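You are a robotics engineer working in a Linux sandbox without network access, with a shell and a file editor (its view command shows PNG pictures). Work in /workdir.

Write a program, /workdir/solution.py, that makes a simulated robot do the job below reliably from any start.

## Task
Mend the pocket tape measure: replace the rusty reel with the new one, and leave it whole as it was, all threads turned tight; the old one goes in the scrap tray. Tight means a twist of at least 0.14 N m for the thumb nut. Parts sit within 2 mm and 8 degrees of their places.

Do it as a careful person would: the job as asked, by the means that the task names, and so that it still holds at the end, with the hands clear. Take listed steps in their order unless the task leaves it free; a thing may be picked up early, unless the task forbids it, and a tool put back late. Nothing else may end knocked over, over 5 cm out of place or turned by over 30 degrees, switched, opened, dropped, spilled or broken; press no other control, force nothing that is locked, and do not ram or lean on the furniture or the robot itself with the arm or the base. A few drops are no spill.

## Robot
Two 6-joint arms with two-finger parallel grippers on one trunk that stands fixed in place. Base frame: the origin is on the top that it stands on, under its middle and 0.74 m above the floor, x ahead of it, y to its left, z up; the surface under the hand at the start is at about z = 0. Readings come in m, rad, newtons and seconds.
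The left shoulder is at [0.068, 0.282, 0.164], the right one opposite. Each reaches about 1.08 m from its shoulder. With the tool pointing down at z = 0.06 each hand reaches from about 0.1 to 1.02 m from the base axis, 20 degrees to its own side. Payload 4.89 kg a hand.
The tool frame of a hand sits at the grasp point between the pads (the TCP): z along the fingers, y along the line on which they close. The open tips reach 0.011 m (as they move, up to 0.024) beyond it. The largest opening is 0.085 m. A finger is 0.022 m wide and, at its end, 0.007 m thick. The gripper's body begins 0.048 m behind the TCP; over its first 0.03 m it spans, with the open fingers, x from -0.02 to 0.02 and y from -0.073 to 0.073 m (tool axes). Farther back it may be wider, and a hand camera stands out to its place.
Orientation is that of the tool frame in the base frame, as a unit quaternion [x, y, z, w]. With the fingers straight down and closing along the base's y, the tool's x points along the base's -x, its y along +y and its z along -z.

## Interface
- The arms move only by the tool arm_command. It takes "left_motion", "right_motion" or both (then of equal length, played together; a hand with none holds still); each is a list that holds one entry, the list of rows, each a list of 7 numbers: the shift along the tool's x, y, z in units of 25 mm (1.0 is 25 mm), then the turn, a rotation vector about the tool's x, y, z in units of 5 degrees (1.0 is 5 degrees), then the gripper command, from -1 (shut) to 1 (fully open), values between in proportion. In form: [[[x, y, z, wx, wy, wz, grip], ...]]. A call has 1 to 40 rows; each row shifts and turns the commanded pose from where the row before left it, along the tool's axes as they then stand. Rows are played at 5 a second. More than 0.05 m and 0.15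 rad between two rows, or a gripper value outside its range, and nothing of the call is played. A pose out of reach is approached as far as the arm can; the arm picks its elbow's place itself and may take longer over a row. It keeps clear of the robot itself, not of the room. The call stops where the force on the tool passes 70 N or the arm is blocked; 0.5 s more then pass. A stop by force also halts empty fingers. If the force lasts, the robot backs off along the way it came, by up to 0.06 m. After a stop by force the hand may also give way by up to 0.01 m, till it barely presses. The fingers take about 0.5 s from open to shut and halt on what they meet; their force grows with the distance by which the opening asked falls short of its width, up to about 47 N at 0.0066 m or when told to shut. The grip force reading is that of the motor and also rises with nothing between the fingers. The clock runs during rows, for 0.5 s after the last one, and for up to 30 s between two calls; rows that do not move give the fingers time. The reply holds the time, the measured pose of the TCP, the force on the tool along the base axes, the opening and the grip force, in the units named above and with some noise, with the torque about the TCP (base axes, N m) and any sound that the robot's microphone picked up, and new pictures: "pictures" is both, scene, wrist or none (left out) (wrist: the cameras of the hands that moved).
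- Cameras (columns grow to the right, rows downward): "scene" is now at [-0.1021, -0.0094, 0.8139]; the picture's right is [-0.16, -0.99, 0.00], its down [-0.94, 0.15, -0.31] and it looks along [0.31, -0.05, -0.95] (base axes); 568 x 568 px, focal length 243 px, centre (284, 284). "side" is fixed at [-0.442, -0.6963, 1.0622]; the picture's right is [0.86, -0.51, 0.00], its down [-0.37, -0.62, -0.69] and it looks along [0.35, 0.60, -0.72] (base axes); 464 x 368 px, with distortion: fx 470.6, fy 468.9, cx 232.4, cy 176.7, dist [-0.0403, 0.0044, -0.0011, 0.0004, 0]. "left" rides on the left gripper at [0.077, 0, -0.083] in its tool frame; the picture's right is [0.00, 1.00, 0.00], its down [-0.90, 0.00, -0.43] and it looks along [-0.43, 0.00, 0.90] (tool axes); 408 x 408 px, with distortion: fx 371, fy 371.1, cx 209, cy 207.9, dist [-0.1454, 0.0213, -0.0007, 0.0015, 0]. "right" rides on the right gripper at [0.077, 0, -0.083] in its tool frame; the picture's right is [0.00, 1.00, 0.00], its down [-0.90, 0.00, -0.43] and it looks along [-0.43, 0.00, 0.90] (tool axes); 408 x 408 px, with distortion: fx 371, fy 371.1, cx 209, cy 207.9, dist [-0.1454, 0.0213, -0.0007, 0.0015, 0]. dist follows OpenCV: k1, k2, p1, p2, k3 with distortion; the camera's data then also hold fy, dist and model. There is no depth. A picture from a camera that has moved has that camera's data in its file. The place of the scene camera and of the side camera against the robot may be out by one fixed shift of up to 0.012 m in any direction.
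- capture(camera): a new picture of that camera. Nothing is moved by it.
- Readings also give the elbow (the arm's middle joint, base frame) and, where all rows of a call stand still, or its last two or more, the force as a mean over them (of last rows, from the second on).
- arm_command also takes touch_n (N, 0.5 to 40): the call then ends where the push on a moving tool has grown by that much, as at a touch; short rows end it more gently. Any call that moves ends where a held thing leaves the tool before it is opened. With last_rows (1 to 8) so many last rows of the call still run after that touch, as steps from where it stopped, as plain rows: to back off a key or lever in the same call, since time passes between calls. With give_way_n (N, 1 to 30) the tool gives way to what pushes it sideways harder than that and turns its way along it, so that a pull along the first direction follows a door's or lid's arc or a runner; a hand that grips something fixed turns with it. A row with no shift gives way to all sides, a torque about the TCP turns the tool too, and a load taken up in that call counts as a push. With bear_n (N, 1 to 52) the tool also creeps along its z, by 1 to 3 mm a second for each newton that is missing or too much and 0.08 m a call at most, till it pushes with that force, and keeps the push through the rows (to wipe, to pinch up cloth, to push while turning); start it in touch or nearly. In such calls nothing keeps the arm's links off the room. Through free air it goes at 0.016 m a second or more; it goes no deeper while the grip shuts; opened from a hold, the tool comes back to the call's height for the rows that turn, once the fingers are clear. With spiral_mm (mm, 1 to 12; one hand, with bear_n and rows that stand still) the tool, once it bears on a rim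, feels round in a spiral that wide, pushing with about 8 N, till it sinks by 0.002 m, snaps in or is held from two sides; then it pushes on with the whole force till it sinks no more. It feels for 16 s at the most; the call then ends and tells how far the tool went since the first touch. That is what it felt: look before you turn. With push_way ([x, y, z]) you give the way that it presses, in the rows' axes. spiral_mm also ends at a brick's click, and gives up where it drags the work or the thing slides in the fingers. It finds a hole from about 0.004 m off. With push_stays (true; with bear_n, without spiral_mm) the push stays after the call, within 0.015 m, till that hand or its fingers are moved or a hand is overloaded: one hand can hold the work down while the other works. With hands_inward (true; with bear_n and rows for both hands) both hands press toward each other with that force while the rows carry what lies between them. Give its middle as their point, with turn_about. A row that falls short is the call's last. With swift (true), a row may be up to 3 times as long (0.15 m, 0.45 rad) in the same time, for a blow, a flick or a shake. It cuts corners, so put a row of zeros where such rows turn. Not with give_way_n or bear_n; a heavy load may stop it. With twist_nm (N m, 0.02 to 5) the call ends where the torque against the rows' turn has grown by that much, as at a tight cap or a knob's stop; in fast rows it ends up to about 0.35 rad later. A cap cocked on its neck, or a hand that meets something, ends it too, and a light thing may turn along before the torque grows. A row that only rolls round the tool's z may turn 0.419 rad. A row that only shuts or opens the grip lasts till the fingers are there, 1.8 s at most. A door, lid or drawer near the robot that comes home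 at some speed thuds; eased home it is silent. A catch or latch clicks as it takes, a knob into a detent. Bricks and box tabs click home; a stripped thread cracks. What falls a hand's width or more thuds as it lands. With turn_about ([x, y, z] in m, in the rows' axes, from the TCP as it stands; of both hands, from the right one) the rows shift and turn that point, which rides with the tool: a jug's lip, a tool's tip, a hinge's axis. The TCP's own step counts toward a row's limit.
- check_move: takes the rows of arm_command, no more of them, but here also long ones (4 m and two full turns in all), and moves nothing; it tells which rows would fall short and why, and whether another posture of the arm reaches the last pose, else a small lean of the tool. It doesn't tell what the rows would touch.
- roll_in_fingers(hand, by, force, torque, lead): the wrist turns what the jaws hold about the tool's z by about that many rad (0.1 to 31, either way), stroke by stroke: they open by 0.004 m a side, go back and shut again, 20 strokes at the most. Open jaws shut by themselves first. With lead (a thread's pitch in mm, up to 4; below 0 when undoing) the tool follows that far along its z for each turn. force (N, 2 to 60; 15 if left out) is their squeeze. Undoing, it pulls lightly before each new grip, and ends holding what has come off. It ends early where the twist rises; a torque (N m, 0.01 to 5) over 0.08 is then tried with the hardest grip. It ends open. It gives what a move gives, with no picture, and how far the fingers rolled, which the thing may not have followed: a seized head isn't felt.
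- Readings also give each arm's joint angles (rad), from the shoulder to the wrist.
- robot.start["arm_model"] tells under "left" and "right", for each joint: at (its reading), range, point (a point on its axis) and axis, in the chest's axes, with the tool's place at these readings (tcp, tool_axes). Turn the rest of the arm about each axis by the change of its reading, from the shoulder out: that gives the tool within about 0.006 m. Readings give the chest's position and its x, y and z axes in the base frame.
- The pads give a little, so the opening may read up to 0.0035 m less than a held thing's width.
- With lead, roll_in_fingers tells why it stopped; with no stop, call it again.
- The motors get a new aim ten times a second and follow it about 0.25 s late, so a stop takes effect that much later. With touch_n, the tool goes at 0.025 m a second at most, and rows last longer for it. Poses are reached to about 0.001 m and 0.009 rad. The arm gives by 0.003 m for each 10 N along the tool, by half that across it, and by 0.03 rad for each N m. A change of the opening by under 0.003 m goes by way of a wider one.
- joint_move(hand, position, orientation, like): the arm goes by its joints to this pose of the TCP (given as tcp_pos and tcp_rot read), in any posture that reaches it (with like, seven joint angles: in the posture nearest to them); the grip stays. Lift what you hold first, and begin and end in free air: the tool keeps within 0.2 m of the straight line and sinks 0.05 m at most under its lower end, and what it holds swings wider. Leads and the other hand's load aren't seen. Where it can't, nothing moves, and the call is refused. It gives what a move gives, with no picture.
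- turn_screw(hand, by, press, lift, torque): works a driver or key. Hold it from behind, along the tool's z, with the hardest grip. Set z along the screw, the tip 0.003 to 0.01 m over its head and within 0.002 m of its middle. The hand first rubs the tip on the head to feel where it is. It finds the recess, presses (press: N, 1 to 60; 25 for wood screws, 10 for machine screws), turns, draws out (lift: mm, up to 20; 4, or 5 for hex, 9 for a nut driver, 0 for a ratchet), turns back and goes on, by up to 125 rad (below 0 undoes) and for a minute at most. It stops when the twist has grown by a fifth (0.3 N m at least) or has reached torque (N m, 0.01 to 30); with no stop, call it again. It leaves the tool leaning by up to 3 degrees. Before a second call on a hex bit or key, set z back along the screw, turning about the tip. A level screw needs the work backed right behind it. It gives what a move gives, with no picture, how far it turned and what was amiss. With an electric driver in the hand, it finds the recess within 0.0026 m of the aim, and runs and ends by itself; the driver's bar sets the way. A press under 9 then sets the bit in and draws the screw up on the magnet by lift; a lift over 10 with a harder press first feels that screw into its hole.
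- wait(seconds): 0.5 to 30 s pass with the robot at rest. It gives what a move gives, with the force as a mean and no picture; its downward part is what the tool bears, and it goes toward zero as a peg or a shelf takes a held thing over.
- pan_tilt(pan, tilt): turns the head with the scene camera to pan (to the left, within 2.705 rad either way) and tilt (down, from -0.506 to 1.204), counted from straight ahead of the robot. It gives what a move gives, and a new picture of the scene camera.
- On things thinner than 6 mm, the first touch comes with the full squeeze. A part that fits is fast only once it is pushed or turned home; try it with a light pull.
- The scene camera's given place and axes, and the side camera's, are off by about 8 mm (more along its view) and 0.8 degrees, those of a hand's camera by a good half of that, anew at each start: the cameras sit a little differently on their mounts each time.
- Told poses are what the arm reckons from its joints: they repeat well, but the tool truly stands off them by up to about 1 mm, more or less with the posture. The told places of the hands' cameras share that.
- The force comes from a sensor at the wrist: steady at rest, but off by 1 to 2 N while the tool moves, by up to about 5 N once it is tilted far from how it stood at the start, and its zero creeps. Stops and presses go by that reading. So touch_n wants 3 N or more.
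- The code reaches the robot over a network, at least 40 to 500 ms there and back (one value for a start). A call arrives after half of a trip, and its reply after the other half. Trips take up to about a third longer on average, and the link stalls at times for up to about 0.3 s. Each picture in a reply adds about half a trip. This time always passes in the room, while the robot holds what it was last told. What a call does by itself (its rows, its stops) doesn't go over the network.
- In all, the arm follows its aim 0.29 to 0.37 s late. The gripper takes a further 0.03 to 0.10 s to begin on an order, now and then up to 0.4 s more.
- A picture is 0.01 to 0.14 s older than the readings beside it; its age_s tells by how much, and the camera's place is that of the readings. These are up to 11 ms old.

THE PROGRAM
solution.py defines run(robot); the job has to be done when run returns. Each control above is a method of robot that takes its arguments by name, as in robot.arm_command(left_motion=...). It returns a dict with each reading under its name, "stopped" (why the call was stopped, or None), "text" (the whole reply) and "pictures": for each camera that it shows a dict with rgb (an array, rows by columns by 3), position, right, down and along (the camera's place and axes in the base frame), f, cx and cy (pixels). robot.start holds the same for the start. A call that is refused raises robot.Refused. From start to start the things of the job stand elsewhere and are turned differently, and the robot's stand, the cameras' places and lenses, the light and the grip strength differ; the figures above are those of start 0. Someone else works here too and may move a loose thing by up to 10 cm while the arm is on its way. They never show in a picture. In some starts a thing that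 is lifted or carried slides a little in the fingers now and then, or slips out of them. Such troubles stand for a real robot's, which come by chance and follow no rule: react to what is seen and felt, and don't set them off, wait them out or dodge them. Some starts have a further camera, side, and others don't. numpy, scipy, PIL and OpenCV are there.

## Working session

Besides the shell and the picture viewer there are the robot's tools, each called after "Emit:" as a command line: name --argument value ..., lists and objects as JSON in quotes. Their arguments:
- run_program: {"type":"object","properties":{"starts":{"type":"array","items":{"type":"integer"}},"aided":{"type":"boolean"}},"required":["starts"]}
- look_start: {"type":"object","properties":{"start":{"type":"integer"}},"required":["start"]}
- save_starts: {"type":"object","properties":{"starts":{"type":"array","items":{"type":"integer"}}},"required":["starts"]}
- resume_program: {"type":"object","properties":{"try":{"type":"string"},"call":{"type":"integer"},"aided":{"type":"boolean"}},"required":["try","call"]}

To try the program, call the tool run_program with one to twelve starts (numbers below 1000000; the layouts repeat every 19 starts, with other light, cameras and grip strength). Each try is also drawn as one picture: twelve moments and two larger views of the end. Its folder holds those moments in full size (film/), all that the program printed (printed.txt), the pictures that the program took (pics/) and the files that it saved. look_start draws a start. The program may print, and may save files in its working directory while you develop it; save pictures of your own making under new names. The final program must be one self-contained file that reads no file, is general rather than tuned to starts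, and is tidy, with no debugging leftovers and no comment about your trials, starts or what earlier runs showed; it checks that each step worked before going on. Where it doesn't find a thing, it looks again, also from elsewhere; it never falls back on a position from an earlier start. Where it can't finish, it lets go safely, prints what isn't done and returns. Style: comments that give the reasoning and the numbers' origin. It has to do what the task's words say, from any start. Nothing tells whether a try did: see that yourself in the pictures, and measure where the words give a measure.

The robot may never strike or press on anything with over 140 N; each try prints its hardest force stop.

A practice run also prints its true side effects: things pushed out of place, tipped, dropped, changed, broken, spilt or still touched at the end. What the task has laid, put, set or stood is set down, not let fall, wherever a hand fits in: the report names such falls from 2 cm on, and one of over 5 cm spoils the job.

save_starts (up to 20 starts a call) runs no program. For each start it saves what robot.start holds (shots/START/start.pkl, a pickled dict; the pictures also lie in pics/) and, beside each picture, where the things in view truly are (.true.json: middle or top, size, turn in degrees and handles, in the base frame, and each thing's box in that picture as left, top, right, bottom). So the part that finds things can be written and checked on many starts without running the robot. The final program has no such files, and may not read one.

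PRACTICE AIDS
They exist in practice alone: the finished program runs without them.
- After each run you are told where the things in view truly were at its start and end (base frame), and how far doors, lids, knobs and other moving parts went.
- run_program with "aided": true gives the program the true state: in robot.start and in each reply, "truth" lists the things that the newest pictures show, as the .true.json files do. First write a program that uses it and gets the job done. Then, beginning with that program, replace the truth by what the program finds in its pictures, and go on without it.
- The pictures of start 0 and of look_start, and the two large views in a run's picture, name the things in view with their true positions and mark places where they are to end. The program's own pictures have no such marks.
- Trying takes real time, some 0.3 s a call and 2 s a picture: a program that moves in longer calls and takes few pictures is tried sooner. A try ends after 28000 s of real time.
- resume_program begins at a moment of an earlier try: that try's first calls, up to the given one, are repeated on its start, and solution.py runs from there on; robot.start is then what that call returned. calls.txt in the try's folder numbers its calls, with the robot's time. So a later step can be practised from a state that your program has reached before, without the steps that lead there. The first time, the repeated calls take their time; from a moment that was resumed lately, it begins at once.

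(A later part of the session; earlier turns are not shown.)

```bash
cd /workdir; sed -n 481,1016p src/d_job.py
```

```text
        by_faces = on_side and abs(np.sin(state[3] - part.place[YAW])) > 0.7
        hand.opening = grip.opening
        hand.travel(backed_off(state), 0.1)
        part.blocked.append(state[3])       # until it has worked
        hand.run(hand.line(state, 0.003) + hand.still(), touch_n=5)
        if np.linalg.norm(hand.position - state[:3]) > 0.004:
            hand.run(hand.line(backed_off(state), 0.02))
            raise Trouble(f"the fingers did not get down to the {part.name}")
        hand.fingers(0)
        # A tray's rim that is caught along with the part adds 2.5 mm.
        if not -0.004 < hand.width - (NUT_HEIGHT if by_faces else grip.width) < 0.001 + 0.03 * grip.width:
            raise Trouble(f"the grip on the {part.name} failed")
        self.held, hand.load, part.blocked, part.facing = part, grip.radius, [], None
        middle = to_base(part.look.top / 2 * UP, part.place)
        in_tool = hand.axes.T @ (middle - hand.position)
        self.held_at = np.array([0, 0, -grip.height, wrap(part.place[YAW] - state[3])])
        self.lift(CARRY + part.look.radius * np.linalg.norm(part.place[TILT_X:]))
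        hand.travel(pose(hand.state, hand.state[2], hand.state[3]), hand.state[2])
        # Tipped, the nut's lowest corner is 10.5 mm under its middle.
        lean, under = (TOPPLE, 0.0105) if grip.lean or on_side and not by_faces else (0.0, part.look.top / 2)
        self.held_at[:3] = tool_axes(pose((0, 0), 0, 0, lean)) @ in_tool - under * UP
        self.lay_aside(part.place, lean=lean)
        if grip.lean:
            part.facing = hand.state[3]


# --------------------------------------------------------------------------------------
# The job. The case is light and loose. While the nut runs free, the hand that turns it also presses
# it on the table, whose friction holds about 0.007 N m for each newton. That cannot tighten it, for
# the nut slides in the pads from 13 N on; so for the last part the other hand pins the case.
# --------------------------------------------------------------------------------------

RUN_PRESS = 10                          # holds against the free thread, which takes 0.03 N m
THREAD_TURNS, LOOSE_NUT = 6.1, 0.031    # the nut is off after that many turns, and then rests at this height
TIGHT = 0.14 + 0.06                     # what the task asks, and twice the error of the torque reading
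FIRM = 0.3                              # a little under the twist at which the pads ride over the nut's corners
# The holder's shut fingers come from the side and set their lower edge on the cover's square corner,
# the only spot that is far enough from the nut. Banked by 50 degrees, its upper knuckle clears the
# other gripper by 2 cm and its lower one a tray's rim by 1 cm. 30 N hold over 0.3 N m.
CORNER, PIN_RADIUS, PIN_BANK, PIN_FORCE = rad(-43), 0.034, rad(50), 30
SWING = rad(45)                         # of the hand beside the holder: one flat of the eight-sided nut


@dataclass
class Stance:
    """How both hands stand to tighten the nut."""
    turner: Hand
    yaw: float          # of the turner, in the middle of its swing
    toward: float       # the direction from the nut to the holder
    turn: float         # how far the case must first be turned clockwise to bring its corner there
    pin: np.ndarray     # the holder's state at the touch
    ready: np.ndarray   # its upright state, with the wrist in the same place, from which it swings in
    room: float
    merit: float


class Job(Bench):
    def __init__(self, robot):
        super().__init__(robot)
        self.home = None            # where the tape measure lay
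        self.nut_top = None         # TCP height at which shut fingers touched the seated nut
        self.turns_out = 0.0
        self.tried = []             # stances that did not work
        self.nut_on = True
        self.stuck = False          # the nut is too tight for one hand to undo
        self.scrapped = self.renewed = self.jammed = self.shut = self.tight = self.shifted = self.finished = False

    def begin(self):
        for hand in self.hands:
            hand.rise(TRAVEL_Z + 0.02, 0.045)
        self.hand.other.park()
        views = self.survey()
        for part in (self.new, self.case, self.tray):
            found = self.rough(views, part, (0.12, 0), 0.42)
            part.place = found[0][2] if found else None

    def inspect(self, part=None):
        """See where the case is and what is on it; a part named is on it and gets its place from it."""
        self.locate(self.case)
        self.nut_on = self.case.look is CLOSED_CASE and nut_shows(self.views[0], self.case.place)
        self.case.grip = BY_NUT if self.nut_on else BY_POST
        self.renewed |= self.case.look is NEW_IN_CASE
        if self.home is None:
            self.home = self.case.place.copy()
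        if part:
            part.place = self.seat(part)

    def seat(self, part):
        foot = {self.nut: LOOSE_NUT, self.cover: CASE_RIM}.get(part, CASE_FLOOR)
        return self.case.place + [0, 0, foot, 0, 0, 0]

    def step(self):
        """Look at the case, and do what its state calls for next."""
        if self.bare is None:
            self.begin()
        if self.case.place is not None and self.home is None:
            self.use(self.roomier_hand())
        if self.fallen:
            return self.recover(self.fallen)
        self.inspect()
        look, place = self.case.look, self.case.place
        self.shut &= self.nut_on
        if self.tight:
            self.put_back()
        elif (self.shut or self.stuck) and self.stance(place):
            self.use_both_hands(self.stance(place))
        elif self.room(self.roomier_hand(), place) < 0.55 or self.nut_on and not self.stance(place):
            self.shifted = True
            self.move_aside(self.case, place, refresh=lambda _: self.inspect())
        elif self.nut_on and self.room(self.hand, self.case.place) < 0.55:
            self.use(self.hand.other)
        elif self.nut_on:
            self.screw_home() if self.renewed and not self.jammed else self.unscrew()
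        elif look is CLOSED_CASE:
            self.fit_part(self.nut) if self.renewed and not self.jammed else self.take_cover_off()
        elif look is NEW_IN_CASE:
            self.jammed = False
            self.fit_part(self.cover)
        elif look is RUSTY_IN_CASE or not self.scrapped:
            self.scrap()
        else:
            self.fit_part(self.new)

    def recover(self, part):
        """See how a fallen part lies, and put that right unless it lies flat and free."""
        nut = self.nut
        if part is nut:
            nut.looks = [FALLEN_NUT, NUT_ON_SIDE]
            self.inspect()
            # From one side a nut that lies beside the post may look like one that is on it.
            nut.apart = not (self.nut_on and nut_shows(self.look(self.case.place, turn=np.pi), self.case.place))
        if part.apart:
            self.locate(part)
            look, place = part.look, part.place
            if look is NUT_ON_SIDE or part.grip is LYING_NUT_GRIP:
                nut.grip = LYING_NUT_GRIP if look is NUT_ON_SIDE else NUT_GRIP
            wrong_way_up = part.grip is LYING_NUT_GRIP or part.grip is UPTURNED_NUT_GRIP
            askew = look.radius * np.linalg.norm(place[TILT_X:]) > 0.002 or place[Z] > TRAY_FLOOR + 0.003
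            may_stay = part is self.case or part is self.rusty and self.in_tray()
            if wrong_way_up or askew or not may_stay and self.seen_free(around(look, place)) < 0.85:
                state = self.askew_way(part)
                if state is not None:
                    self.pick_out(part, state)
                elif wrong_way_up or askew:
                    self.use(self.hand.other)
                    raise Trouble(f"no room to take the {part.name}")
            if wrong_way_up:
                return      # the next look shows how it has come to lie
        self.fallen = None
        if part is nut:
            nut.looks, nut.grip = [NUT, FALLEN_NUT], NUT_GRIP

    def roomier_hand(self):
        return max((self.hand, self.hand.other),
                   key=lambda hand: min(self.room(hand, self.case.place), 0.7) + 0.05 * (hand is self.hand))

    # ---- the nut
    def sweep(self):
        """The lowest and highest yaw between which the hand can turn on the nut."""
        yaws = self.hand.yaws(self.case.place)
        states = [pose(self.case.place, BY_NUT.height - 0.005, yaw) for yaw in yaws]
        yaws = longest_run(yaws, self.hand.column_clearance(states, BY_NUT.opening) > 0.002)
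        if len(yaws) < 20:
            raise Trouble("no room to turn the nut")
        return yaws[0], yaws[-1]

    def grip_nut(self, yaw):
        hand = self.hand
        state = pose(self.case.place, BY_NUT.height + 0.0005, yaw)
        hand.opening = BY_NUT.opening
        above = pose(state, HOVER_Z, hand.state[3])
        if hand.state[2] < HOVER_Z + 0.005 and distance(hand.state, state) < 0.004:
            hand.run(hand.line(above) + hand.roll(yaw - above[3]))
        else:
            hand.travel(pose(state, HOVER_Z, yaw))
        if hand.run(hand.line(state, 0.004) + hand.still(), touch_n=5):
            raise Trouble("the fingers did not get down to the nut")
        hand.fingers(0)
        if abs(hand.width - BY_NUT.width) > 0.003:
            raise Trouble("the grip on the nut failed")

    def release_nut(self):
        """A press leaves the true aim unknown by some mm; in free air the measured pose tells it again."""
        hand = self.hand
        hand.unload()
        hand.fingers(BY_NUT.opening)
        hand.rise(HOVER_Z)
        hand.trust_readings(1)

    def stroke(self, way):
        """One stroke on the nut, off (1) or on (-1). Returns how far it went on its thread, and how far
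        the case turned along instead."""
        hand, before = self.hand, self.case.place[YAW]
        low, high = self.sweep()
        # Strokes that are no multiple of a half turn centre the nut from ever other sides.
        angle = max(angle for angle in rad([90, 135, 225, 270, 315]) if angle <= high - low)
        self.grip_nut(low if way > 0 else high)
        # The still rows give the press time to build up.
        stopped = hand.run(hand.still(4) + hand.roll(way * angle), bear_n=RUN_PRESS)
        if stopped:
            raise Trouble(f"turning the nut was stopped ({stopped})")
        self.release_nut()
        self.inspect()
        along = (way * (self.case.place[YAW] - before) + rad(20)) % (2 * np.pi) - rad(20)
        self.turns_out += way * (angle - along) / (2 * np.pi)
        return angle - along, along

    def turn_case(self, angle):
        """With no press on it the case follows the nut."""
        low, high = self.sweep()
        angle = np.clip(angle, low - high, high - low)
        self.grip_nut(np.clip(self.hand.state[3], max(low, low - angle), min(high, high - angle)))
        self.hand.run(self.hand.roll(angle, 0.2))
        self.release_nut()

    def touch_nut(self):
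        """The height at which shut fingers touch the top of the nut."""
        hand = self.hand
        hand.rise(HOVER_Z)
        hand.opening = 0
        hand.travel(pose(self.case.place, HOVER_Z, np.clip(hand.state[3], *self.sweep())))
        seated = NUT_SEAT + NUT_HEIGHT + tip_reach(0)
        touched = hand.feel_down(seated + 0.008, seated - 0.004)
        height = hand.position[2]
        hand.rise(HOVER_Z)
        if not touched:
            raise Trouble("the nut was not felt")
        return height

    def unscrew(self):
        hand, nut = self.hand, self.nut
        if self.nut_top is None:
            self.nut_top = self.touch_nut()
        while self.turns_out < THREAD_TURNS + 0.6:
            self.stuck = self.stroke(1)[0] < rad(30)
            if self.stuck or not self.nut_on:
                return
        nut.place = self.seat(nut)
        self.take(nut, pose(nut.place, LOOSE_NUT + NUT_GRIP.height, hand.state[3]))
        # A short lift shows whether the case still hangs on the nut.
        hand.rise(hand.state[2] + 0.006, 0.003)
        view = View(hand)
        heights = [measure([view], CLOSED_CASE, self.case.place * [1, 1, 0, 1, 1, 1] + [0, 0, z, 0, 0, 0])[1]
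                   for z in (0, 0.006)]
        if heights[1] > heights[0]:
            hand.feel_down(hand.state[2], hand.state[2] - 0.009)
            self.let_go()
            self.turns_out = 0.0
            raise Trouble("the nut was not off yet")
        self.case.looks = [CLOSED_CASE, RUSTY_IN_CASE, EMPTY_CASE, NEW_IN_CASE]
        self.lift()
        self.lay_aside(self.case.place)

    def screw_home(self):
        """Run the nut down until the case turns along with it, and check that it is as low as it was."""
        while self.turns_out > -3:
            went, along = self.stroke(-1)
            if not self.nut_on:
                return
            if went < rad(30) or along > rad(45) and self.turns_out < 1:
                break
        self.turns_out = 0.0
        self.jammed = self.touch_nut() > self.nut_top + 0.0013
        if self.jammed:
            raise Trouble("the nut does not go down")
        self.shut = True

    def stance(self, place, margin=0.002):
        """The best way for both hands to meet at the case, or None. The case can be turned to suit it."""
        toward, sides = (grid.ravel() for grid in np.meshgrid(rad(np.arange(0.0, 360, 7.5)), [1, -1]))
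        # The fingertips are wide enough for a corner that is 9 degrees off.
        turns = (place[YAW] + CORNER - toward) % (2 * np.pi)
        turns[abs(wrap(turns)) < rad(9)] = 0
        pins = np.array([pose(place[:3] + PIN_RADIUS * unit(angle), NUT_SEAT, angle + side * np.pi / 2, 0, side * PIN_BANK)
                         for angle, side in zip(toward, sides)])
        axes = tool_axes(pins)
        pins[:, :3] -= tip_reach(0) * axes[..., 2] + FINGER_THICKNESS * sides[:, None] * axes[..., 1]
        wrists = pins[:, :3] - WRIST_TO_TCP * axes[..., 2]
        stances = []
        for turner in [hand for hand in self.hands if self.room(hand, place) > 0.4]:
            holder = turner.other
            pins[:, 3] = holder.in_range(pins[:, 3], wrists)
            ready = np.array([pose(wrist, HOVER_Z, yaw) for wrist, yaw in zip(wrists, pins[:, 3])])
            work = np.array([pose(place, BY_NUT.height, yaw) for yaw in turner.in_range(toward + np.pi, place)])
            room = [FAR_X - wrists[:, 0]]
            room += [holder.clearance(states, 0, work, True) for states in np.linspace(pins, ready, 4)[:3]]
            room += [holder.clearance(raised(ready, by), 0, work) for by in np.linspace(0, TRAVEL_Z - HOVER_Z, 4)]
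            for swing in (-0.55 * SWING, 0.55 * SWING):
                swung = work + [0, 0, 0, swing, 0, 0]
                room += [turner.clearance(swung, BY_NUT.opening, pins, True), turner.column_clearance(swung, BY_NUT.opening)]
            room = np.min(room, 0)
            # 25 mm of room are plenty; what spares a turn of the case or a change of hands is worth some of it.
            merit = np.minimum(room, 0.025) - 0.005 * (turns > 0) - 0.0003 * turns - 0.01 * (turner is not self.hand)
            for tried in self.tried:
                merit -= 0.025 * (tried.turner is turner) * (abs(wrap(toward - tried.toward)) < rad(25))
            stances += [Stance(turner, work[k, 3], toward[k], turns[k], pins[k].copy(), ready[k], room[k], merit[k])
                        for k in np.flatnonzero(room > margin)]
        return max(stances, key=lambda stance: stance.merit, default=None)

    def suits(self, part, spot):
        return part is not self.case or self.stance(np.r_[spot, 0], 0.01) is not None

    def use_both_hands(self, stance):
        """Tighten the nut, or break it loose, while the other hand pins the case."""
        hand, holder = self.hand, self.hand.other
        if stance.turner is not hand:
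            return self.use(stance.turner)
        if stance.turn:
            return self.turn_case(-stance.turn)     # clockwise, which cannot loosen the nut
        self.tried.append(stance)
        self.stuck = False
        self.grip_nut(stance.yaw + SWING / 2)
        holder.opening = 0
        try:
            holder.travel(pose(stance.ready, TRAVEL_Z, stance.ready[3]), TRAVEL_Z)
            holder.travel(stance.ready)
            self.pin_case(holder, stance.pin)
            worked = self.tighten(stance.yaw) if self.shut else self.loosen(stance.yaw)
            self.tight = worked and self.shut
        finally:
            hand.fingers(0.025)
            if abs(holder.state[5]) > 0.03:
                holder.rise(stance.pin[2] + 0.008, 0.005)
                holder.run(holder.line(stance.ready, 0.02))
                holder.trust_readings(1)
            holder.travel(pose(holder.state, max(TRAVEL_Z, holder.state[2]), holder.state[3]))
            holder.park()
            self.release_nut()
        if not worked:
            raise Trouble("the nut did not get tight" if self.shut else "the nut did not come loose")
        self.tried.pop()

    def pin_case(self, holder, pin):
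        over = raised(pin, 0.008)
        stopped = holder.run(holder.line(0.85 * over + 0.15 * holder.state, 0.02) + holder.still(2))
        stopped = stopped or holder.run(holder.line(over, 0.004) + holder.still(2), touch_n=6)
        if stopped or np.linalg.norm(holder.position - over[:3]) > 0.003:
            raise Trouble(f"the {holder.name} hand did not get to the cover")
        zero = holder.push      # the reading is off by some N at this bank
        touched = holder.run(holder.line(raised(pin, -0.006), 0.0012) + holder.still(), touch_n=4)
        if not touched or abs(holder.position[2] - pin[2]) > 0.003:
            raise Trouble(f"the {holder.name} hand did not meet the cover")
        for _ in range(3):
            holder.run(holder.line(raised(holder.state, GIVE * (holder.push - zero - PIN_FORCE)), 0.002) + holder.still())
        if abs(holder.position[2] - pin[2]) > 0.005 or holder.push - zero < 0.7 * PIN_FORCE:
            raise Trouble(f"the {holder.name} hand slid off the cover")

    def loosen(self, yaw):
        """Two strokes take the nut well past the part of the thread that binds."""
        hand, pinned = self.hand, self.hand.other.push
        for _ in range(2):
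            hand.fingers(0.025)
            hand.run(hand.roll(yaw - SWING / 2 - hand.state[3]))
            hand.fingers(0)
            if hand.run(hand.roll(SWING, SWING / 10)) or hand.other.push < 0.4 * pinned or not hand.holding:
                return False
        return True

    def tighten(self, yaw):
        """Turn in small steps, with no press that would add friction, until the nut is tight.

        The nut may catch early and then go on, so the first stroke is always made in full. A weak grip
        may never reach the firm twist; then the nut has to bear the tight one in three strokes.
        """
        hand, pinned, peaks = self.hand, self.hand.other.push, []
        while len(peaks) < 12 and sum(peak > TIGHT for peak in peaks) < 3:
            hand.fingers(0.025)
            hand.run(hand.roll(yaw + SWING / 2 - hand.state[3]))
            zero = hand.twist_at_rest(3)
            hand.fingers(0)
            peaks.append(0.0)
            for _ in range(10):
                if hand.run(hand.roll(-SWING / 10)) or hand.other.push < 0.4 * pinned or not hand.holding:
                    return False
                if hand.reading("moment")[2] - zero > TIGHT:
                    peaks[-1] = max(peaks[-1], hand.twist_at_rest() - zero)
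                if peaks[-1] > FIRM and len(peaks) > 1:
                    return True
        return peaks[-1] > TIGHT

    # ---- the other parts
    def take_cover_off(self):
        self.cover.place, self.cover.apart = self.seat(self.cover), False
        self.move_aside(self.cover, self.case.place, refresh=self.inspect)

    def tray_goal(self):
        return np.r_[self.tray.place[:2], TRAY_FLOOR]

    def in_tray(self):
        """The middle of a reel in the tray lies within 57 mm of the tray's, that of one beside it beyond 87."""
        return self.tray.place is not None and distance(self.rusty.place, self.tray.place) < 0.07

    def scrap(self):
        rusty = self.rusty
        rusty.apart = self.case.look is not RUSTY_IN_CASE
        self.locate_tray()
        if rusty.apart:
            self.locate(rusty)
            self.scrapped = self.in_tray()
            if self.scrapped:
                return
        if rusty.apart:
            put = self.fetch(rusty, self.tray_goal())
        else:
            rusty.place = self.seat(rusty)
            if not self.way(self.hand, rusty, self.tray_goal()) and self.way(self.hand.other, rusty, self.tray_goal()):
                self.use(self.hand.other)
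            self.inspect(rusty)
            way = self.way(self.hand, rusty, self.tray_goal())
            if not way:
                return self.move_aside(rusty, self.tray.place, self.hands, self.inspect)
            self.take(rusty, way[0])
            self.lift()
            put = way[1]
        # With its tail the reel's middle lies off its axis.
        goal = self.tray_goal() - spin(put[3] + self.held_at[YAW]) @ [0.007, -0.005, 0]
        state = self.state_for(goal, put)
        view, _ = self.view_past_load(state)
        if share([view], "red", disc(self.tray.place, 0, 0.05, TRAY_FLOOR)) < 0.85:
            raise Trouble("the scrap tray is no longer there")
        self.set_down(state)
        rusty.apart = True
        self.locate(rusty)
        self.scrapped = self.in_tray()

    def fit_part(self, part):
        """Bring a part over the post and lower it to its seat."""
        part.apart = True
        size = 3 if part is self.nut else 6
        put = self.fetch(part, self.seat(part)[:size])
        hand = self.hand
        view, firm = self.view_past_load(self.state_for(self.seat(part)[:size], put))
        if not firm:
            raise Trouble(f"the {part.name} slid in the fingers")
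        place, agree = fit([view], self.case.look, self.case.place, (X, Y, YAW), (10, 6, 3, 2))
        if agree < 0.4 or distance(place, self.case.place) > 0.006:
            raise Trouble("the case is no longer there")
        self.case.place = place
        seat = self.seat(part)[:size]
        state = self.state_for(seat, put)
        self.carry(state)
        self.lower_to_seat(state, state[2] + POST_TOP + 0.002 - seat[Z])
        part.apart = False
        if part is self.nut:
            self.turns_out = THREAD_TURNS
        self.let_go()

    def lower_to_seat(self, state, over_post):
        """The cover has 0.3 mm of play on the lip, less than the arm has in its joints. A part that rests
        too high is wiggled under a press too light to drag the case, until it drops in."""
        hand, part = self.hand, self.held
        hand.run(hand.line(pose(state, over_post, state[3]), 0.004) + hand.still())
        touched = hand.feel_down(over_post, state[2] - 0.004)
        for radius in (0.0015, 0.002, 0.0025, 0):
            gap = hand.position[2] - state[2]
            if not hand.holding:
                raise Trouble(f"the {part.name} slipped out")
            if not touched or gap < -0.002:
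                if part is self.nut:    # its faces look alike, but upside down it does not take the thread
                    self.fallen, part.grip = part, UPTURNED_NUT_GRIP
                raise Trouble(f"the {part.name} did not meet its seat")
            if gap < 0.001:
                return
            if radius:
                hand.run(hand.still(2) + hand.wiggle(radius), bear_n=3)
        raise Trouble(f"the {part.name} stuck {1000 * gap:.0f} mm over its seat")

    def put_back(self):
        """Lay the tape measure as it lay: tightening has turned it, and it may have been moved for room."""
        case = self.case
        miss = wrap(self.home[YAW] - case.place[YAW])
        if not self.shifted or distance(self.home, case.place) < 0.01:
            self.finished = abs(miss) < rad(8)
            if not self.finished:
                self.turn_case(miss)
            return
        for hand in (self.hand, self.hand.other):
            for part_of_turn in (1, 0.5, 0):
                goal = np.r_[self.home[:3], case.place[YAW] + part_of_turn * miss, 0, 0]
                way = self.way(hand, case, goal)
                if way and hand is not self.hand:
                    return self.use(hand)
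                if way:
                    self.take(case, way[0])
                    self.lift()
                    return self.set_down(self.state_for(goal, way[1]))
        raise Trouble("neither hand can put the tape measure back")

    # ---- the whole
    def make_safe(self):
        """Put down what is held and get the hand clear of the table."""
        hand = self.hand
        hand.unload()
        if self.held and hand.holding:
            self.lift()
            if hand.holding:
                return self.lay_aside(self.case.place)
        if self.held:
            self.fallen, self.held.place, self.held.apart = self.held, self.held_place(), True
        self.held, hand.load = None, 0.0
        if hand.opening == 0:
            hand.fingers(min(hand.width + 0.015, FULL_OPENING))
        hand.rise(HOVER_Z)

    def withdraw(self):
        try:
            self.make_safe()
        except Trouble:
            self.hand.feel_down(self.hand.state[2], tip_reach(0))
            self.let_go()
        try:
            self.hand.to_gate()
        except Trouble as trouble:
            print("Trouble:", trouble)

    def not_done(self):
        return [text for done, text in (
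            (self.scrapped, "the rusty reel is not in the scrap tray"), (self.renewed, "the new reel is not in"),
            (self.shut, "the tape measure is not screwed shut"), (self.tight, "the nut is not tight"),
            (self.finished, "the tape measure may not lie as it lay")) if not done]


def run(robot):
    job, troubles = Job(robot), 0
    for _ in range(80):
        try:
            job.make_safe()
            job.step()
            troubles = 0
        except Trouble as trouble:
            print("Trouble:", trouble)
            troubles += 1
        if job.finished or troubles >= 8:
            break
    job.withdraw()
    print("Not done: " + "; ".join(job.not_done()) if job.not_done() else "The tape measure is mended.")
```

```bash
cd /workdir; cat dev/replay.py dev/proxy.py dev/trace.py; ls dev; cat dev/feas2.py; ls runs | tail -15; grep -n "" runs/028_start41/trace.txt | head -80
```

```text
"""Replay a recorded try through its own solution.py (or another file); stops after call `upto`."""
import pickle,sys,os
class Stop(BaseException): pass
class Fake:
    class Refused(Exception): pass
    def __init__(s,run,upto):
        s.log=pickle.load(open(f'/workdir/runs/{run}/log.pkl','rb')); s.start=s.log[0][2]; s.i=0; s.upto=upto
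    def __getattr__(s,name):
        def f(**kw):
            s.i+=1
            if s.i>s.upto or s.i>=len(s.log): raise Stop()
            assert s.log[s.i][0]==name,(s.i,name,s.log[s.i][0])
            return s.log[s.i][2]
        return f
def replay(run,upto,file=None,patch=None):
    g={'__name__':'sol'}; import types
    m=types.ModuleType('sol'); sys.modules['sol']=m; g=m.__dict__
    exec(compile(open(file or f'/workdir/runs/{run}/solution.py').read(),'sol','exec'),g)
    jobs=[]; init=g['Job'].__init__
    def i2(s,r): init(s,r); jobs.append(s)
    g['Job'].__init__=i2
    if patch: patch(g)
    g['PROXY']=g['Proxy'](Fake(run,upto))
    try: g['_run'](g['PROXY'])
    except Stop: pass
    return g,jobs[0]
import pickle, time, traceback
class Proxy:
    """Development only: records every call and reply."""
    def __init__(s, robot):
        s._r = robot; s.start = robot.start; s.Refused = robot.Refused; s.log = [('start', {}, robot.start)]; s.truth = {}; s.clock = 0
        s._take(robot.start)
        if 'arm_model' not in s.start: s.start = dict(s.start, arm_model={'left': {'point': [[0.06, 0.42, 0]]}, 'right': {'point': [[0.06, -0.42, 0]]}})
        s.start.setdefault('pictures', {})
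    def _take(s, rep):
        s.clock = rep.get('clock', s.clock)
        for t in rep.get('truth') or []:
            if 'centre' in t: s.truth[t['name']] = t
    def __getattr__(s, name):
        def f(**kw):
            rep = getattr(s._r, name)(**kw); s.log.append((name, kw, rep)); s._take(rep); return rep
        return f
    def save(s): pickle.dump(s.log, open('log.pkl', 'wb'))
_run = run
def run(robot):
    global PROXY
    PROXY = Proxy(robot)
    try: _run(PROXY)
    except BaseException: traceback.print_exc(); print(traceback.format_exc())
    finally: PROXY.save()

# ---- development tracing
np.set_printoptions(precision=1, suppress=True, linewidth=220)
TRUE = {'tape measure': 'tape measure case', 'cover': 'tape measure cover'}
def _tp(name):
    t = PROXY.truth.get(TRUE.get(name, name))
    if not t: return None
    y = rad(t['yaw']); off = {'reel': [.0078, -.0031], 'measure': [.0013, 0], 'cover': [.0013, 0]}.get(name.split()[-1], [0, 0])
    return np.r_[np.array(t['centre'][:2]) - spin(y)[:2, :2] @ off, t['foot_top_z'][0], y, rad(t['tilt'])]
def _fm(p): return '(%.1f %.1f %.1f y%.1f)' % (*(np.array(p[:3]) * 1000), np.degrees(wrap(p[3])))
def _err(name, p):
    t = _tp(name)
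    return '' if t is None or p is None else ' err' + _fm(p[:4] - t[:4]) + (' tilt%.0f' % np.degrees(t[4]) if t[4] else '')
def _say(*a): print('[%d #%d]' % (PROXY.clock, len(PROXY.log) - 1), *a)
LOOKS = {id(v): k for k, v in list(globals().items()) if isinstance(v, Look)}
_fits = []
def _wrap(cls, name, after, before=None):
    f = getattr(cls, name)
    def g(self, *a, **k):
        if before: before(self, *a, **k)
        r = f(self, *a, **k)
        if after: after(self, r, *a, **k)
        return r
    setattr(cls, name, g)
_fit = fit
def fit(views, look, place, *a, **k):
    r = _fit(views, look, place, *a, **k); _fits.append((LOOKS.get(id(look)), r)); return r
def _ag(look): return next(('%.2f' % r[1] for n, r in _fits[::-1] if n == LOOKS[id(look)]), '-')
_wrap(Bench, 'close_look', lambda s, r, p, t: (not _quiet or not r) and _say('see' if r else 'MISS', p.name, LOOKS[id(p.look)], _fm(p.place), _ag(p.look), _err(p.name, p.place)))
_wrap(Bench, 'locate_tray', lambda s, r: _say('tray', _fm(s.tray.place), _err('scrap tray', s.tray.place)))
_wrap(Bench, 'calibrate', lambda s, r, *a: r and _say('calib', s.hand.name, '%.3f' % s.hand.calibration, s.hand.camera_fix * 1000, '%.2f' % _fits[-1][1][1] if _fits else ''))
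_wrap(Bench, 'use', None, lambda s, h: h is not s.hand and _say('use', h.name))
_wrap(Job, 'begin', lambda s, r: _say('leaflet', s.hand.leaflet if s.hand.leaflet is None else _fm(np.insert(s.hand.leaflet, 2, 0)) + _err('pocket tape measure leaflet', np.insert(s.hand.leaflet, 2, 0)), [_err(p.name, p.place)[:16] if p.place is not None else None for p in (s.new, s.case, s.tray)]))
_wrap(Bench, 'take', lambda s, r, p, st: _say('take', p.name, 'w%.1f' % (s.hand.width * 1000), 'lean%.0f' % np.degrees(st[4]) if abs(st[4]) > .01 else '', _fm(s.held_at), '%.2f' % _fits[-1][1][1], _err(p.name, s.held_place())))
_wrap(Bench, 'view_past_load', lambda s, r, st: _say('held', r[1], _fm(s.held_at), '%.2f' % _fits[-1][1][1], 'fit', _err(s.held.name, _fits[-1][1][0])))
_wrap(Bench, 'let_go', None, lambda s: _say('let go', s.held.name, _fm(s.held_place()), 'F', s.hand.reading('wrist_force'), 'case', _ag(s.case.look), _err('tape measure', s.case.place)))
_wrap(Job, 'touch_nut', lambda s, r: _say('nut top %.1f' % (r * 1000)))
_st = []
def _rel():
    T = PROXY.truth
    return '%d' % ((T['thumb nut']['yaw'] - T['tape measure case']['yaw'] + 180) % 360 - 180) if 'thumb nut' in T and 'tape measure case' in T else '?'
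_wrap(Job, 'stroke', lambda s, r, w: _st.append('%d+%d:%s' % (*np.degrees(r), _rel())), lambda s, w: _quiet.append(1))
_wrap(Job, 'stroke', lambda s, r, w: _quiet.clear())
_wrap(Job, 'use_both_hands', None, lambda s, st: _say('stance', st.turner.name, 'toward %.0f bank %.0f room %.0f' % (*np.degrees([wrap(st.toward), st.pin[5]]), st.room * 1000)))
_wrap(Job, 'pin_case', lambda s, r, h, p: _say('pinned', (h.position - p[:3]) * 1000, h.reading('wrist_force'), 'turner', s.hand.reading('wrist_force')))
def _wr(s, r, y):
    out = []
    for n, kw, rep in PROXY.log[_n[0]:]:
        out.append(('w' if n == 'wait' else '') + '%d' % round(rep[s.hand.name + '_moment'][2] * 100) + ('/%.0f' % (rep[s.hand.name + '_width'] * 1000) if n != 'wait' else ''))
    _say('wrench', r, ' '.join(out), s.hand.reading('wrist_force'), s.hand.other.reading('wrist_force'))
_wrap(Job, 'tighten', _wr, lambda s, *a: _n.__setitem__(0, len(PROXY.log)))
_wrap(Job, 'loosen', _wr, lambda s, *a: _n.__setitem__(0, len(PROXY.log)))
def _lr(s, r, p):
    t = PROXY.truth.get(TRUE.get(p.name, p.name)) or {}
    _say('round' if r else 'ROUND MISS', p.name, LOOKS[id(p.look)], _fm(p.place), 'tilt %.0f' % np.degrees(np.linalg.norm(p.place[4:])), '%.2f' % _fits[-1][1][1], 'true', t.get('centre'), t.get('yaw'), t.get('tilt'))
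_wrap(Bench, 'look_round', _lr)
_wrap(Bench, 'askew_way', lambda s, r, p: _say('askew way', None if r is None else (r[:3] * 1000, np.degrees(r[3:])), 'free %.2f' % s.seen_free(around(p.look, p.place))))
_wrap(Job, 'put_back', None, lambda s: _say('rel', _rel()))
_quiet = []
_say0 = _say
def _say(*a):
    if _st: print('   strokes', ' '.join(_st)); _st.clear()
    _say0(*a)
_wrap(Job, 'make_safe', None, lambda s: (s.held or s.hand.opening == 0 or s.hand.state[2] < .07) and _say('make safe', s.hand.position * 1000, s.hand.reading('wrist_force'), 'w%.1f' % (s.hand.width * 1000), s.hand.readings['stopped']))
_wrap(Job, 'lower_to_seat', lambda s, r, st, o: _say('seated after %d calls, gap %.1f' % (len(PROXY.log) - _n[0], (s.hand.position[2] - st[2]) * 1000)), lambda s, *a: _n.__setitem__(0, len(PROXY.log)))
_n = [0]

_print = print
def print(*a):
    _print(*a, file=open('trace.txt', 'a'))
    if str(a[0]).startswith(('Trouble', 'Not done', 'The tape', 'Traceback')): _print(*a)
bench0.py
bench_round.py
calls.py
cam0.py
e1.py
e10.py
e2.py
e3.py
e4.py
e5.py
e6.py
e7.py
e8.py
e9.py
edit.py
exp_body.py
exp_drop.py
exp_pin.py
exp_pin2.py
exp_top.py
exp_twist.py
feas.py
feas2.py
kin0.py
kin1.py
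layouts.pkl
layouts.py
lib0.py
mkrounds.py
mont.py
moves.py
off.py
proxy.py
replay.py
rounds.pkl
src_before_twohand
trace.py
exec(open('/workdir/dev/feas.py').read().split("if __name__=='__main__':\n  B")[0])
for s in range(19):
    job=Job(types.SimpleNamespace(start=st)); T=LAY[s]; l=T['pocket tape measure leaflet']
    for h in job.hands: h.leaflet=np.array([l[0],l[1],rad(l[2])])
    c=T['tape measure case']; job.case.place=np.array([c[0],c[1],0,rad(c[2]),0,0]); job.hand=job.roomier_hand(); t0=time.time()
    S=job.stance(job.case.place); dt=time.time()-t0
    o='%d room %s hand %s'%(s,['%.2f'%job.room(h,job.case.place) for h in job.hands],job.hand.name)
    if S:
        o+=' -> %s toward %.0f bank %.0f room %.0f (%.2fs)'%(S.turner.name,*np.degrees([wrap(S.toward),S.pin[5]]),S.room*1000,dt)
        def put(h,state):
            h.aim,h.aim_axes=state[:3],tool_axes(state); j=np.zeros(7); j[6]=h.side*(state[3]-np.pi); h.readings[h.name+'_joint angles']=j; h.readings[h.name+'_width']=0.; h.opening=0
        put(S.turner,pose(c,BY_NUT.height,S.yaw+SWING/2)); H=S.turner.other; put(H,H.park_state()); t0=time.time()
        try: o+=' path %d %.1fs'%(len(H.plan(pose(S.ready,TRAVEL_Z,S.ready[3]),TRAVEL_Z)),time.time()-t0)
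        except Trouble: o+=' NO PATH %.1fs'%(time.time()-t0)
    print(o,flush=True)
026_start35
026_start36
027_start1
028_start37
028_start38
028_start39
028_start40
028_start41
028_start42
028_start43
028_start44
028_start45
028_start46
028_start47
028_start48
1:[22 #11] leaflet (-187.4 -25.8 0.0 y93.0) [' err(3.7 1.6 0.0', ' err(1.1 2.4 0.0', ' err(4.6 2.2 0.0']
2:[44 #23] calib right 0.096 [ 2.6 -2.2 -3.4 -6.4  2.2  0.1] 0.95
3:[48 #25] see tape measure CLOSED_CASE (124.2 -31.7 0.0 y41.9) 1.00  err(0.2 -0.8 0.0 y-0.1)
4:[55 #29] take tape measure w20.1  (-0.7 0.1 -53.9 y-89.2) 0.98  err(1.0 -0.9 0.0 y0.6)
5:[61 #32] held True (-0.6 0.1 -53.9 y-89.4) 0.97 fit  err(0.7 -0.2 0.1 y0.5)
6:[67 #35] let go tape measure (154.4 -24.5 0.0 y45.4) F [-0.4 -0.4  0.9] case 0.97  err(-29.8 -7.7 0.0 y-3.1)
7:[71 #39] see tape measure CLOSED_CASE (154.1 -24.6 0.0 y45.3) 0.97  err(0.1 -0.7 0.0 y0.3)
8:[78 #43] nut top 60.6
9:   strokes -3+318:1
10:[94 #54] see tape measure CLOSED_CASE (154.6 -24.8 0.0 y3.5) 0.98  err(-0.1 -0.8 0.0 y0.5)
11:[94 #54] stance right toward 45 bank 50 room 24
12:[111 #64] see tape measure CLOSED_CASE (155.0 -25.0 0.0 y84.9) 0.99  err(1.1 -0.7 0.0 y-0.1)
13:[111 #64] stance right toward 45 bank 50 room 24
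14:[141 #75] pinned [ 2.8  0.3 -3.3] [-1.4  3.4 28.7] turner [ 1.4 -1.7  0.1]
15:[154 #83] wrench True -2/24 -2/24 -3/19 -4/19 0/24 -2/24 -1/18 -2/18 [-0.3 -0.9  0.3] [ 1.   3.1 26.8]
16:[183 #94] see tape measure CLOSED_CASE (154.6 -26.3 0.0 y86.6) 0.99  err(-0.3 -0.0 0.0 y0.6)
17:   strokes 311+3:51 314+0:4 312+2:-44 314+0:-90 314+0:-135 313+1:178 314+0:132 314+0:86
18:[324 #170] take thumb nut w19.8  (-0.2 -0.7 -27.6 y66.8) 0.63  err(0.5 -1.2 -1.0 y-104.3)
19:[329 #175] held False (-0.2 -0.7 -27.6 y66.8) 0.56 fit  err(1.0 -0.8 0.2 y-103.2) tilt2
20:[336 #178] let go thumb nut (199.6 -115.1 0.6 y81.7) F [-0.4 -0.7  0.7] case 0.42  err(0.6 -0.5 0.0 y0.7)
21:[340 #182] see tape measure CLOSED_CASE (160.0 -26.8 0.0 y97.7) 0.98  err(0.8 -0.5 0.0 y0.7)
22:[351 #186] take cover w57.4  (0.4 0.7 -25.3 y-130.0) 0.99  err(0.7 -0.2 0.0 y0.5)
23:[357 #189] DROP cover case 24 w0.0
24:Trouble: the right hand lost its load
25:[357 #189] make safe [171.4  -6.2  65.6] [-0.8 -0.2  0.1] w0.0 None
26:[374 #199] round cover COVER (169.4 -10.5 15.9 y97.9) tilt 18 0.99 true [0.17, -0.007, 0.023] 99.0 18
27:[374 #199] askew way (array([172.8,  -4. ,  38.8]), array([248.2, -17.8,  -1.8])) free 0.80
28:[391 #206] held False (-0.3 -0.6 -24.8 y-150.3) 0.98 fit  err(0.9 0.4 0.8 y-0.7) tilt1
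29:[398 #209] let go cover (200.7 80.0 0.4 y104.8) F [-0.2 -0.2  1.2] case 0.98  err(-0.2 0.5 0.0 y0.7)
30:[402 #213] see tape measure RUSTY_IN_CASE (160.3 -28.8 0.0 y96.4) 0.77  err(0.2 -1.5 0.0 y-0.6)
31:[405 #215] tray (29.5 183.0 0.0 y0.0)  err(1.5 1.0 0.0 y-64.0)
32:[408 #217] see tape measure RUSTY_IN_CASE (160.4 -28.4 0.0 y96.8) 0.83  err(0.3 -1.1 0.0 y-0.2)
33:[420 #221] take rusty reel w45.2  (1.4 -0.8 -34.1 y63.6) 0.93  err(1.7 0.2 0.0 y-2.6)
34:[426 #224] held True (1.3 -0.7 -34.1 y63.8) 0.98 fit  err(1.3 -0.4 0.1 y-2.9)
35:[432 #227] let go rusty reel (199.6 200.3 0.3 y93.6) F [-0.4 -0.3  1. ] case 0.83  err(0.3 -0.1 0.0 y-0.2)
36:[437 #231] see tape measure EMPTY_CASE (161.3 -28.3 0.0 y97.4) 0.90  err(1.1 0.0 0.0 y0.4)
37:[440 #233] tray (26.3 180.6 0.0 y0.0)  err(-1.7 -1.4 0.0 y-64.0)
38:[443 #235] see rusty reel RUSTY_REEL (199.2 200.1 0.0 y100.8) 1.00  err(0.4 0.2 0.0 y4.8)
39:[444 #237] see rusty reel RUSTY_REEL (199.2 200.0 0.0 y101.1) 1.00  err(0.5 0.1 0.0 y5.1)
40:[451 #241] take rusty reel w45.6  (0.4 -0.6 -35.0 y66.7) 0.96  err(0.9 -0.3 0.0 y6.6)
41:[456 #244] held True (-0.2 -0.6 -35.0 y66.7) 0.98 fit  err(0.5 -0.3 -0.6 y5.7)
42:[462 #247] let go rusty reel (199.3 200.1 0.1 y96.7) F [-0.7 -0.6  1. ] case 0.90  err(1.1 0.0 0.0 y0.4)
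43:[466 #251] see rusty reel RUSTY_REEL (199.8 200.0 0.0 y94.8) 1.00  err(0.8 -0.2 0.0 y3.8)
44:[474 #255] take rusty reel w44.1  (0.6 -0.4 -34.1 y48.6) 1.00  err(1.5 0.4 0.0 y3.3)
45:[478 #258] held True (0.5 -0.7 -34.1 y47.2) 0.94 fit  err(1.2 0.1 0.0 y1.9)
46:[485 #261] let go rusty reel (199.7 200.0 -0.2 y92.4) F [-0.5  0.   0.8] case 0.90  err(1.1 0.0 0.0 y0.4)
47:[488 #265] see rusty reel RUSTY_REEL (199.5 200.3 0.0 y95.7) 1.00  err(0.4 0.1 0.0 y4.7)
48:[496 #269] take rusty reel w44.1  (0.2 -0.5 -33.4 y49.2) 0.99  err(1.1 0.6 0.0 y3.9)
49:[500 #272] held True (0.3 -0.6 -33.4 y50.2) 0.96 fit  err(0.7 0.1 -0.1 y5.3)
50:[507 #275] let go rusty reel (200.2 199.9 -0.1 y95.3) F [-0.5 -0.3  0.8] case 0.90  err(1.1 0.0 0.0 y0.4)
51:[511 #279] see rusty reel RUSTY_REEL (200.1 200.2 0.0 y95.3) 1.00  err(1.2 -0.0 0.0 y5.3)
52:[519 #283] take rusty reel w44.1  (-0.6 -0.6 -33.3 y51.4) 0.93  err(1.3 0.3 0.0 y6.6)
53:[523 #286] held True (0.1 -0.9 -33.3 y50.4) 0.95 fit  err(1.1 -0.3 0.2 y5.5)
54:[529 #289] let go rusty reel (201.6 200.2 0.2 y95.0) F [-0.9 -0.3  0.6] case 0.90  err(1.1 0.0 0.0 y0.4)
55:Trouble: the rusty reel cannot be brought where it belongs
56:[534 #293] see tape measure EMPTY_CASE (161.0 -28.6 0.0 y97.0) 0.83  err(0.9 -0.3 0.0 y-0.0)
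57:[537 #295] tray (26.8 180.4 0.0 y0.0)  err(-1.2 -1.6 0.0 y-64.0)
58:[540 #297] see rusty reel RUSTY_REEL (200.6 200.5 0.0 y94.6) 1.00  err(0.7 0.3 0.0 y4.6)
59:[541 #299] see rusty reel RUSTY_REEL (200.6 200.5 0.0 y93.6) 1.00  err(0.7 0.3 0.0 y3.6)
60:[548 #303] take rusty reel w44.1  (0.7 -0.5 -35.0 y49.0) 0.99  err(1.4 -0.0 0.0 y2.8)
61:[553 #306] held True (0.6 -0.5 -35.0 y49.9) 0.94 fit  err(0.8 0.6 0.1 y3.9)
62:[559 #309] let go rusty reel (200.0 199.9 -0.1 y94.9) F [-0.7  0.   0.6] case 0.83  err(0.9 -0.3 0.0 y-0.0)
63:[563 #313] see rusty reel RUSTY_REEL (199.8 199.8 0.0 y96.7) 1.00  err(0.8 -0.4 0.0 y5.7)
64:[570 #317] take rusty reel w44.1  (0.5 -0.6 -34.6 y50.4) 0.96  err(1.4 0.4 0.0 y6.2) tilt1
65:[575 #320] held True (0.1 -0.4 -34.6 y49.3) 0.94 fit  err(0.8 -0.1 0.4 y5.3)
66:[581 #323] let go rusty reel (199.9 200.2 -0.1 y94.4) F [-0.5 -0.4  0.4] case 0.83  err(0.9 -0.3 0.0 y-0.0)
67:[585 #327] see rusty reel RUSTY_REEL (200.1 200.7 0.0 y92.9) 1.00  err(1.4 0.4 0.0 y3.9)
68:[592 #331] take rusty reel w44.5  (0.1 -0.7 -33.7 y50.8) 0.99  err(1.7 0.1 0.0 y4.6)
69:[597 #334] held True (-0.2 -0.6 -33.7 y50.1) 0.97 fit  err(1.4 -0.4 0.4 y3.9)
70:[603 #337] let go rusty reel (199.6 199.9 -0.2 y94.9) F [-0.7 -0.7  0.2] case 0.83  err(0.9 -0.3 0.0 y-0.0)
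71:[607 #341] see rusty reel RUSTY_REEL (199.5 200.2 0.0 y96.6) 1.00  err(0.4 0.1 0.0 y5.6)
72:[615 #345] take rusty reel w44.1  (0.8 -0.6 -33.3 y50.8) 0.97  err(1.2 -0.1 0.0 y6.5)
73:[619 #348] held True (0.5 -0.5 -33.3 y50.6) 0.97 fit  err(1.4 0.4 -0.3 y5.6)
74:[626 #351] let go rusty reel (199.3 200.0 0.0 y95.6) F [-0.5 -0.6  0.6] case 0.83  err(0.9 -0.3 0.0 y-0.0)
75:Trouble: the rusty reel cannot be brought where it belongs
76:[630 #355] see tape measure EMPTY_CASE (161.0 -28.5 0.0 y97.0) 0.87  err(0.8 -0.2 0.0 y-0.0)
77:[633 #357] tray (26.7 180.2 0.0 y0.0)  err(-1.3 -1.8 0.0 y-64.0)
78:[636 #359] see rusty reel RUSTY_REEL (199.0 199.9 0.0 y92.3) 1.00  err(1.1 -0.3 0.0 y2.3)
79:[637 #361] see rusty reel RUSTY_REEL (199.1 199.9 0.0 y93.6) 1.00  err(1.2 -0.3 0.0 y3.6)
80:[645 #365] take rusty reel w44.1  (0.1 -0.3 -34.4 y50.6) 0.98  err(1.4 -0.2 0.0 y4.9)
```

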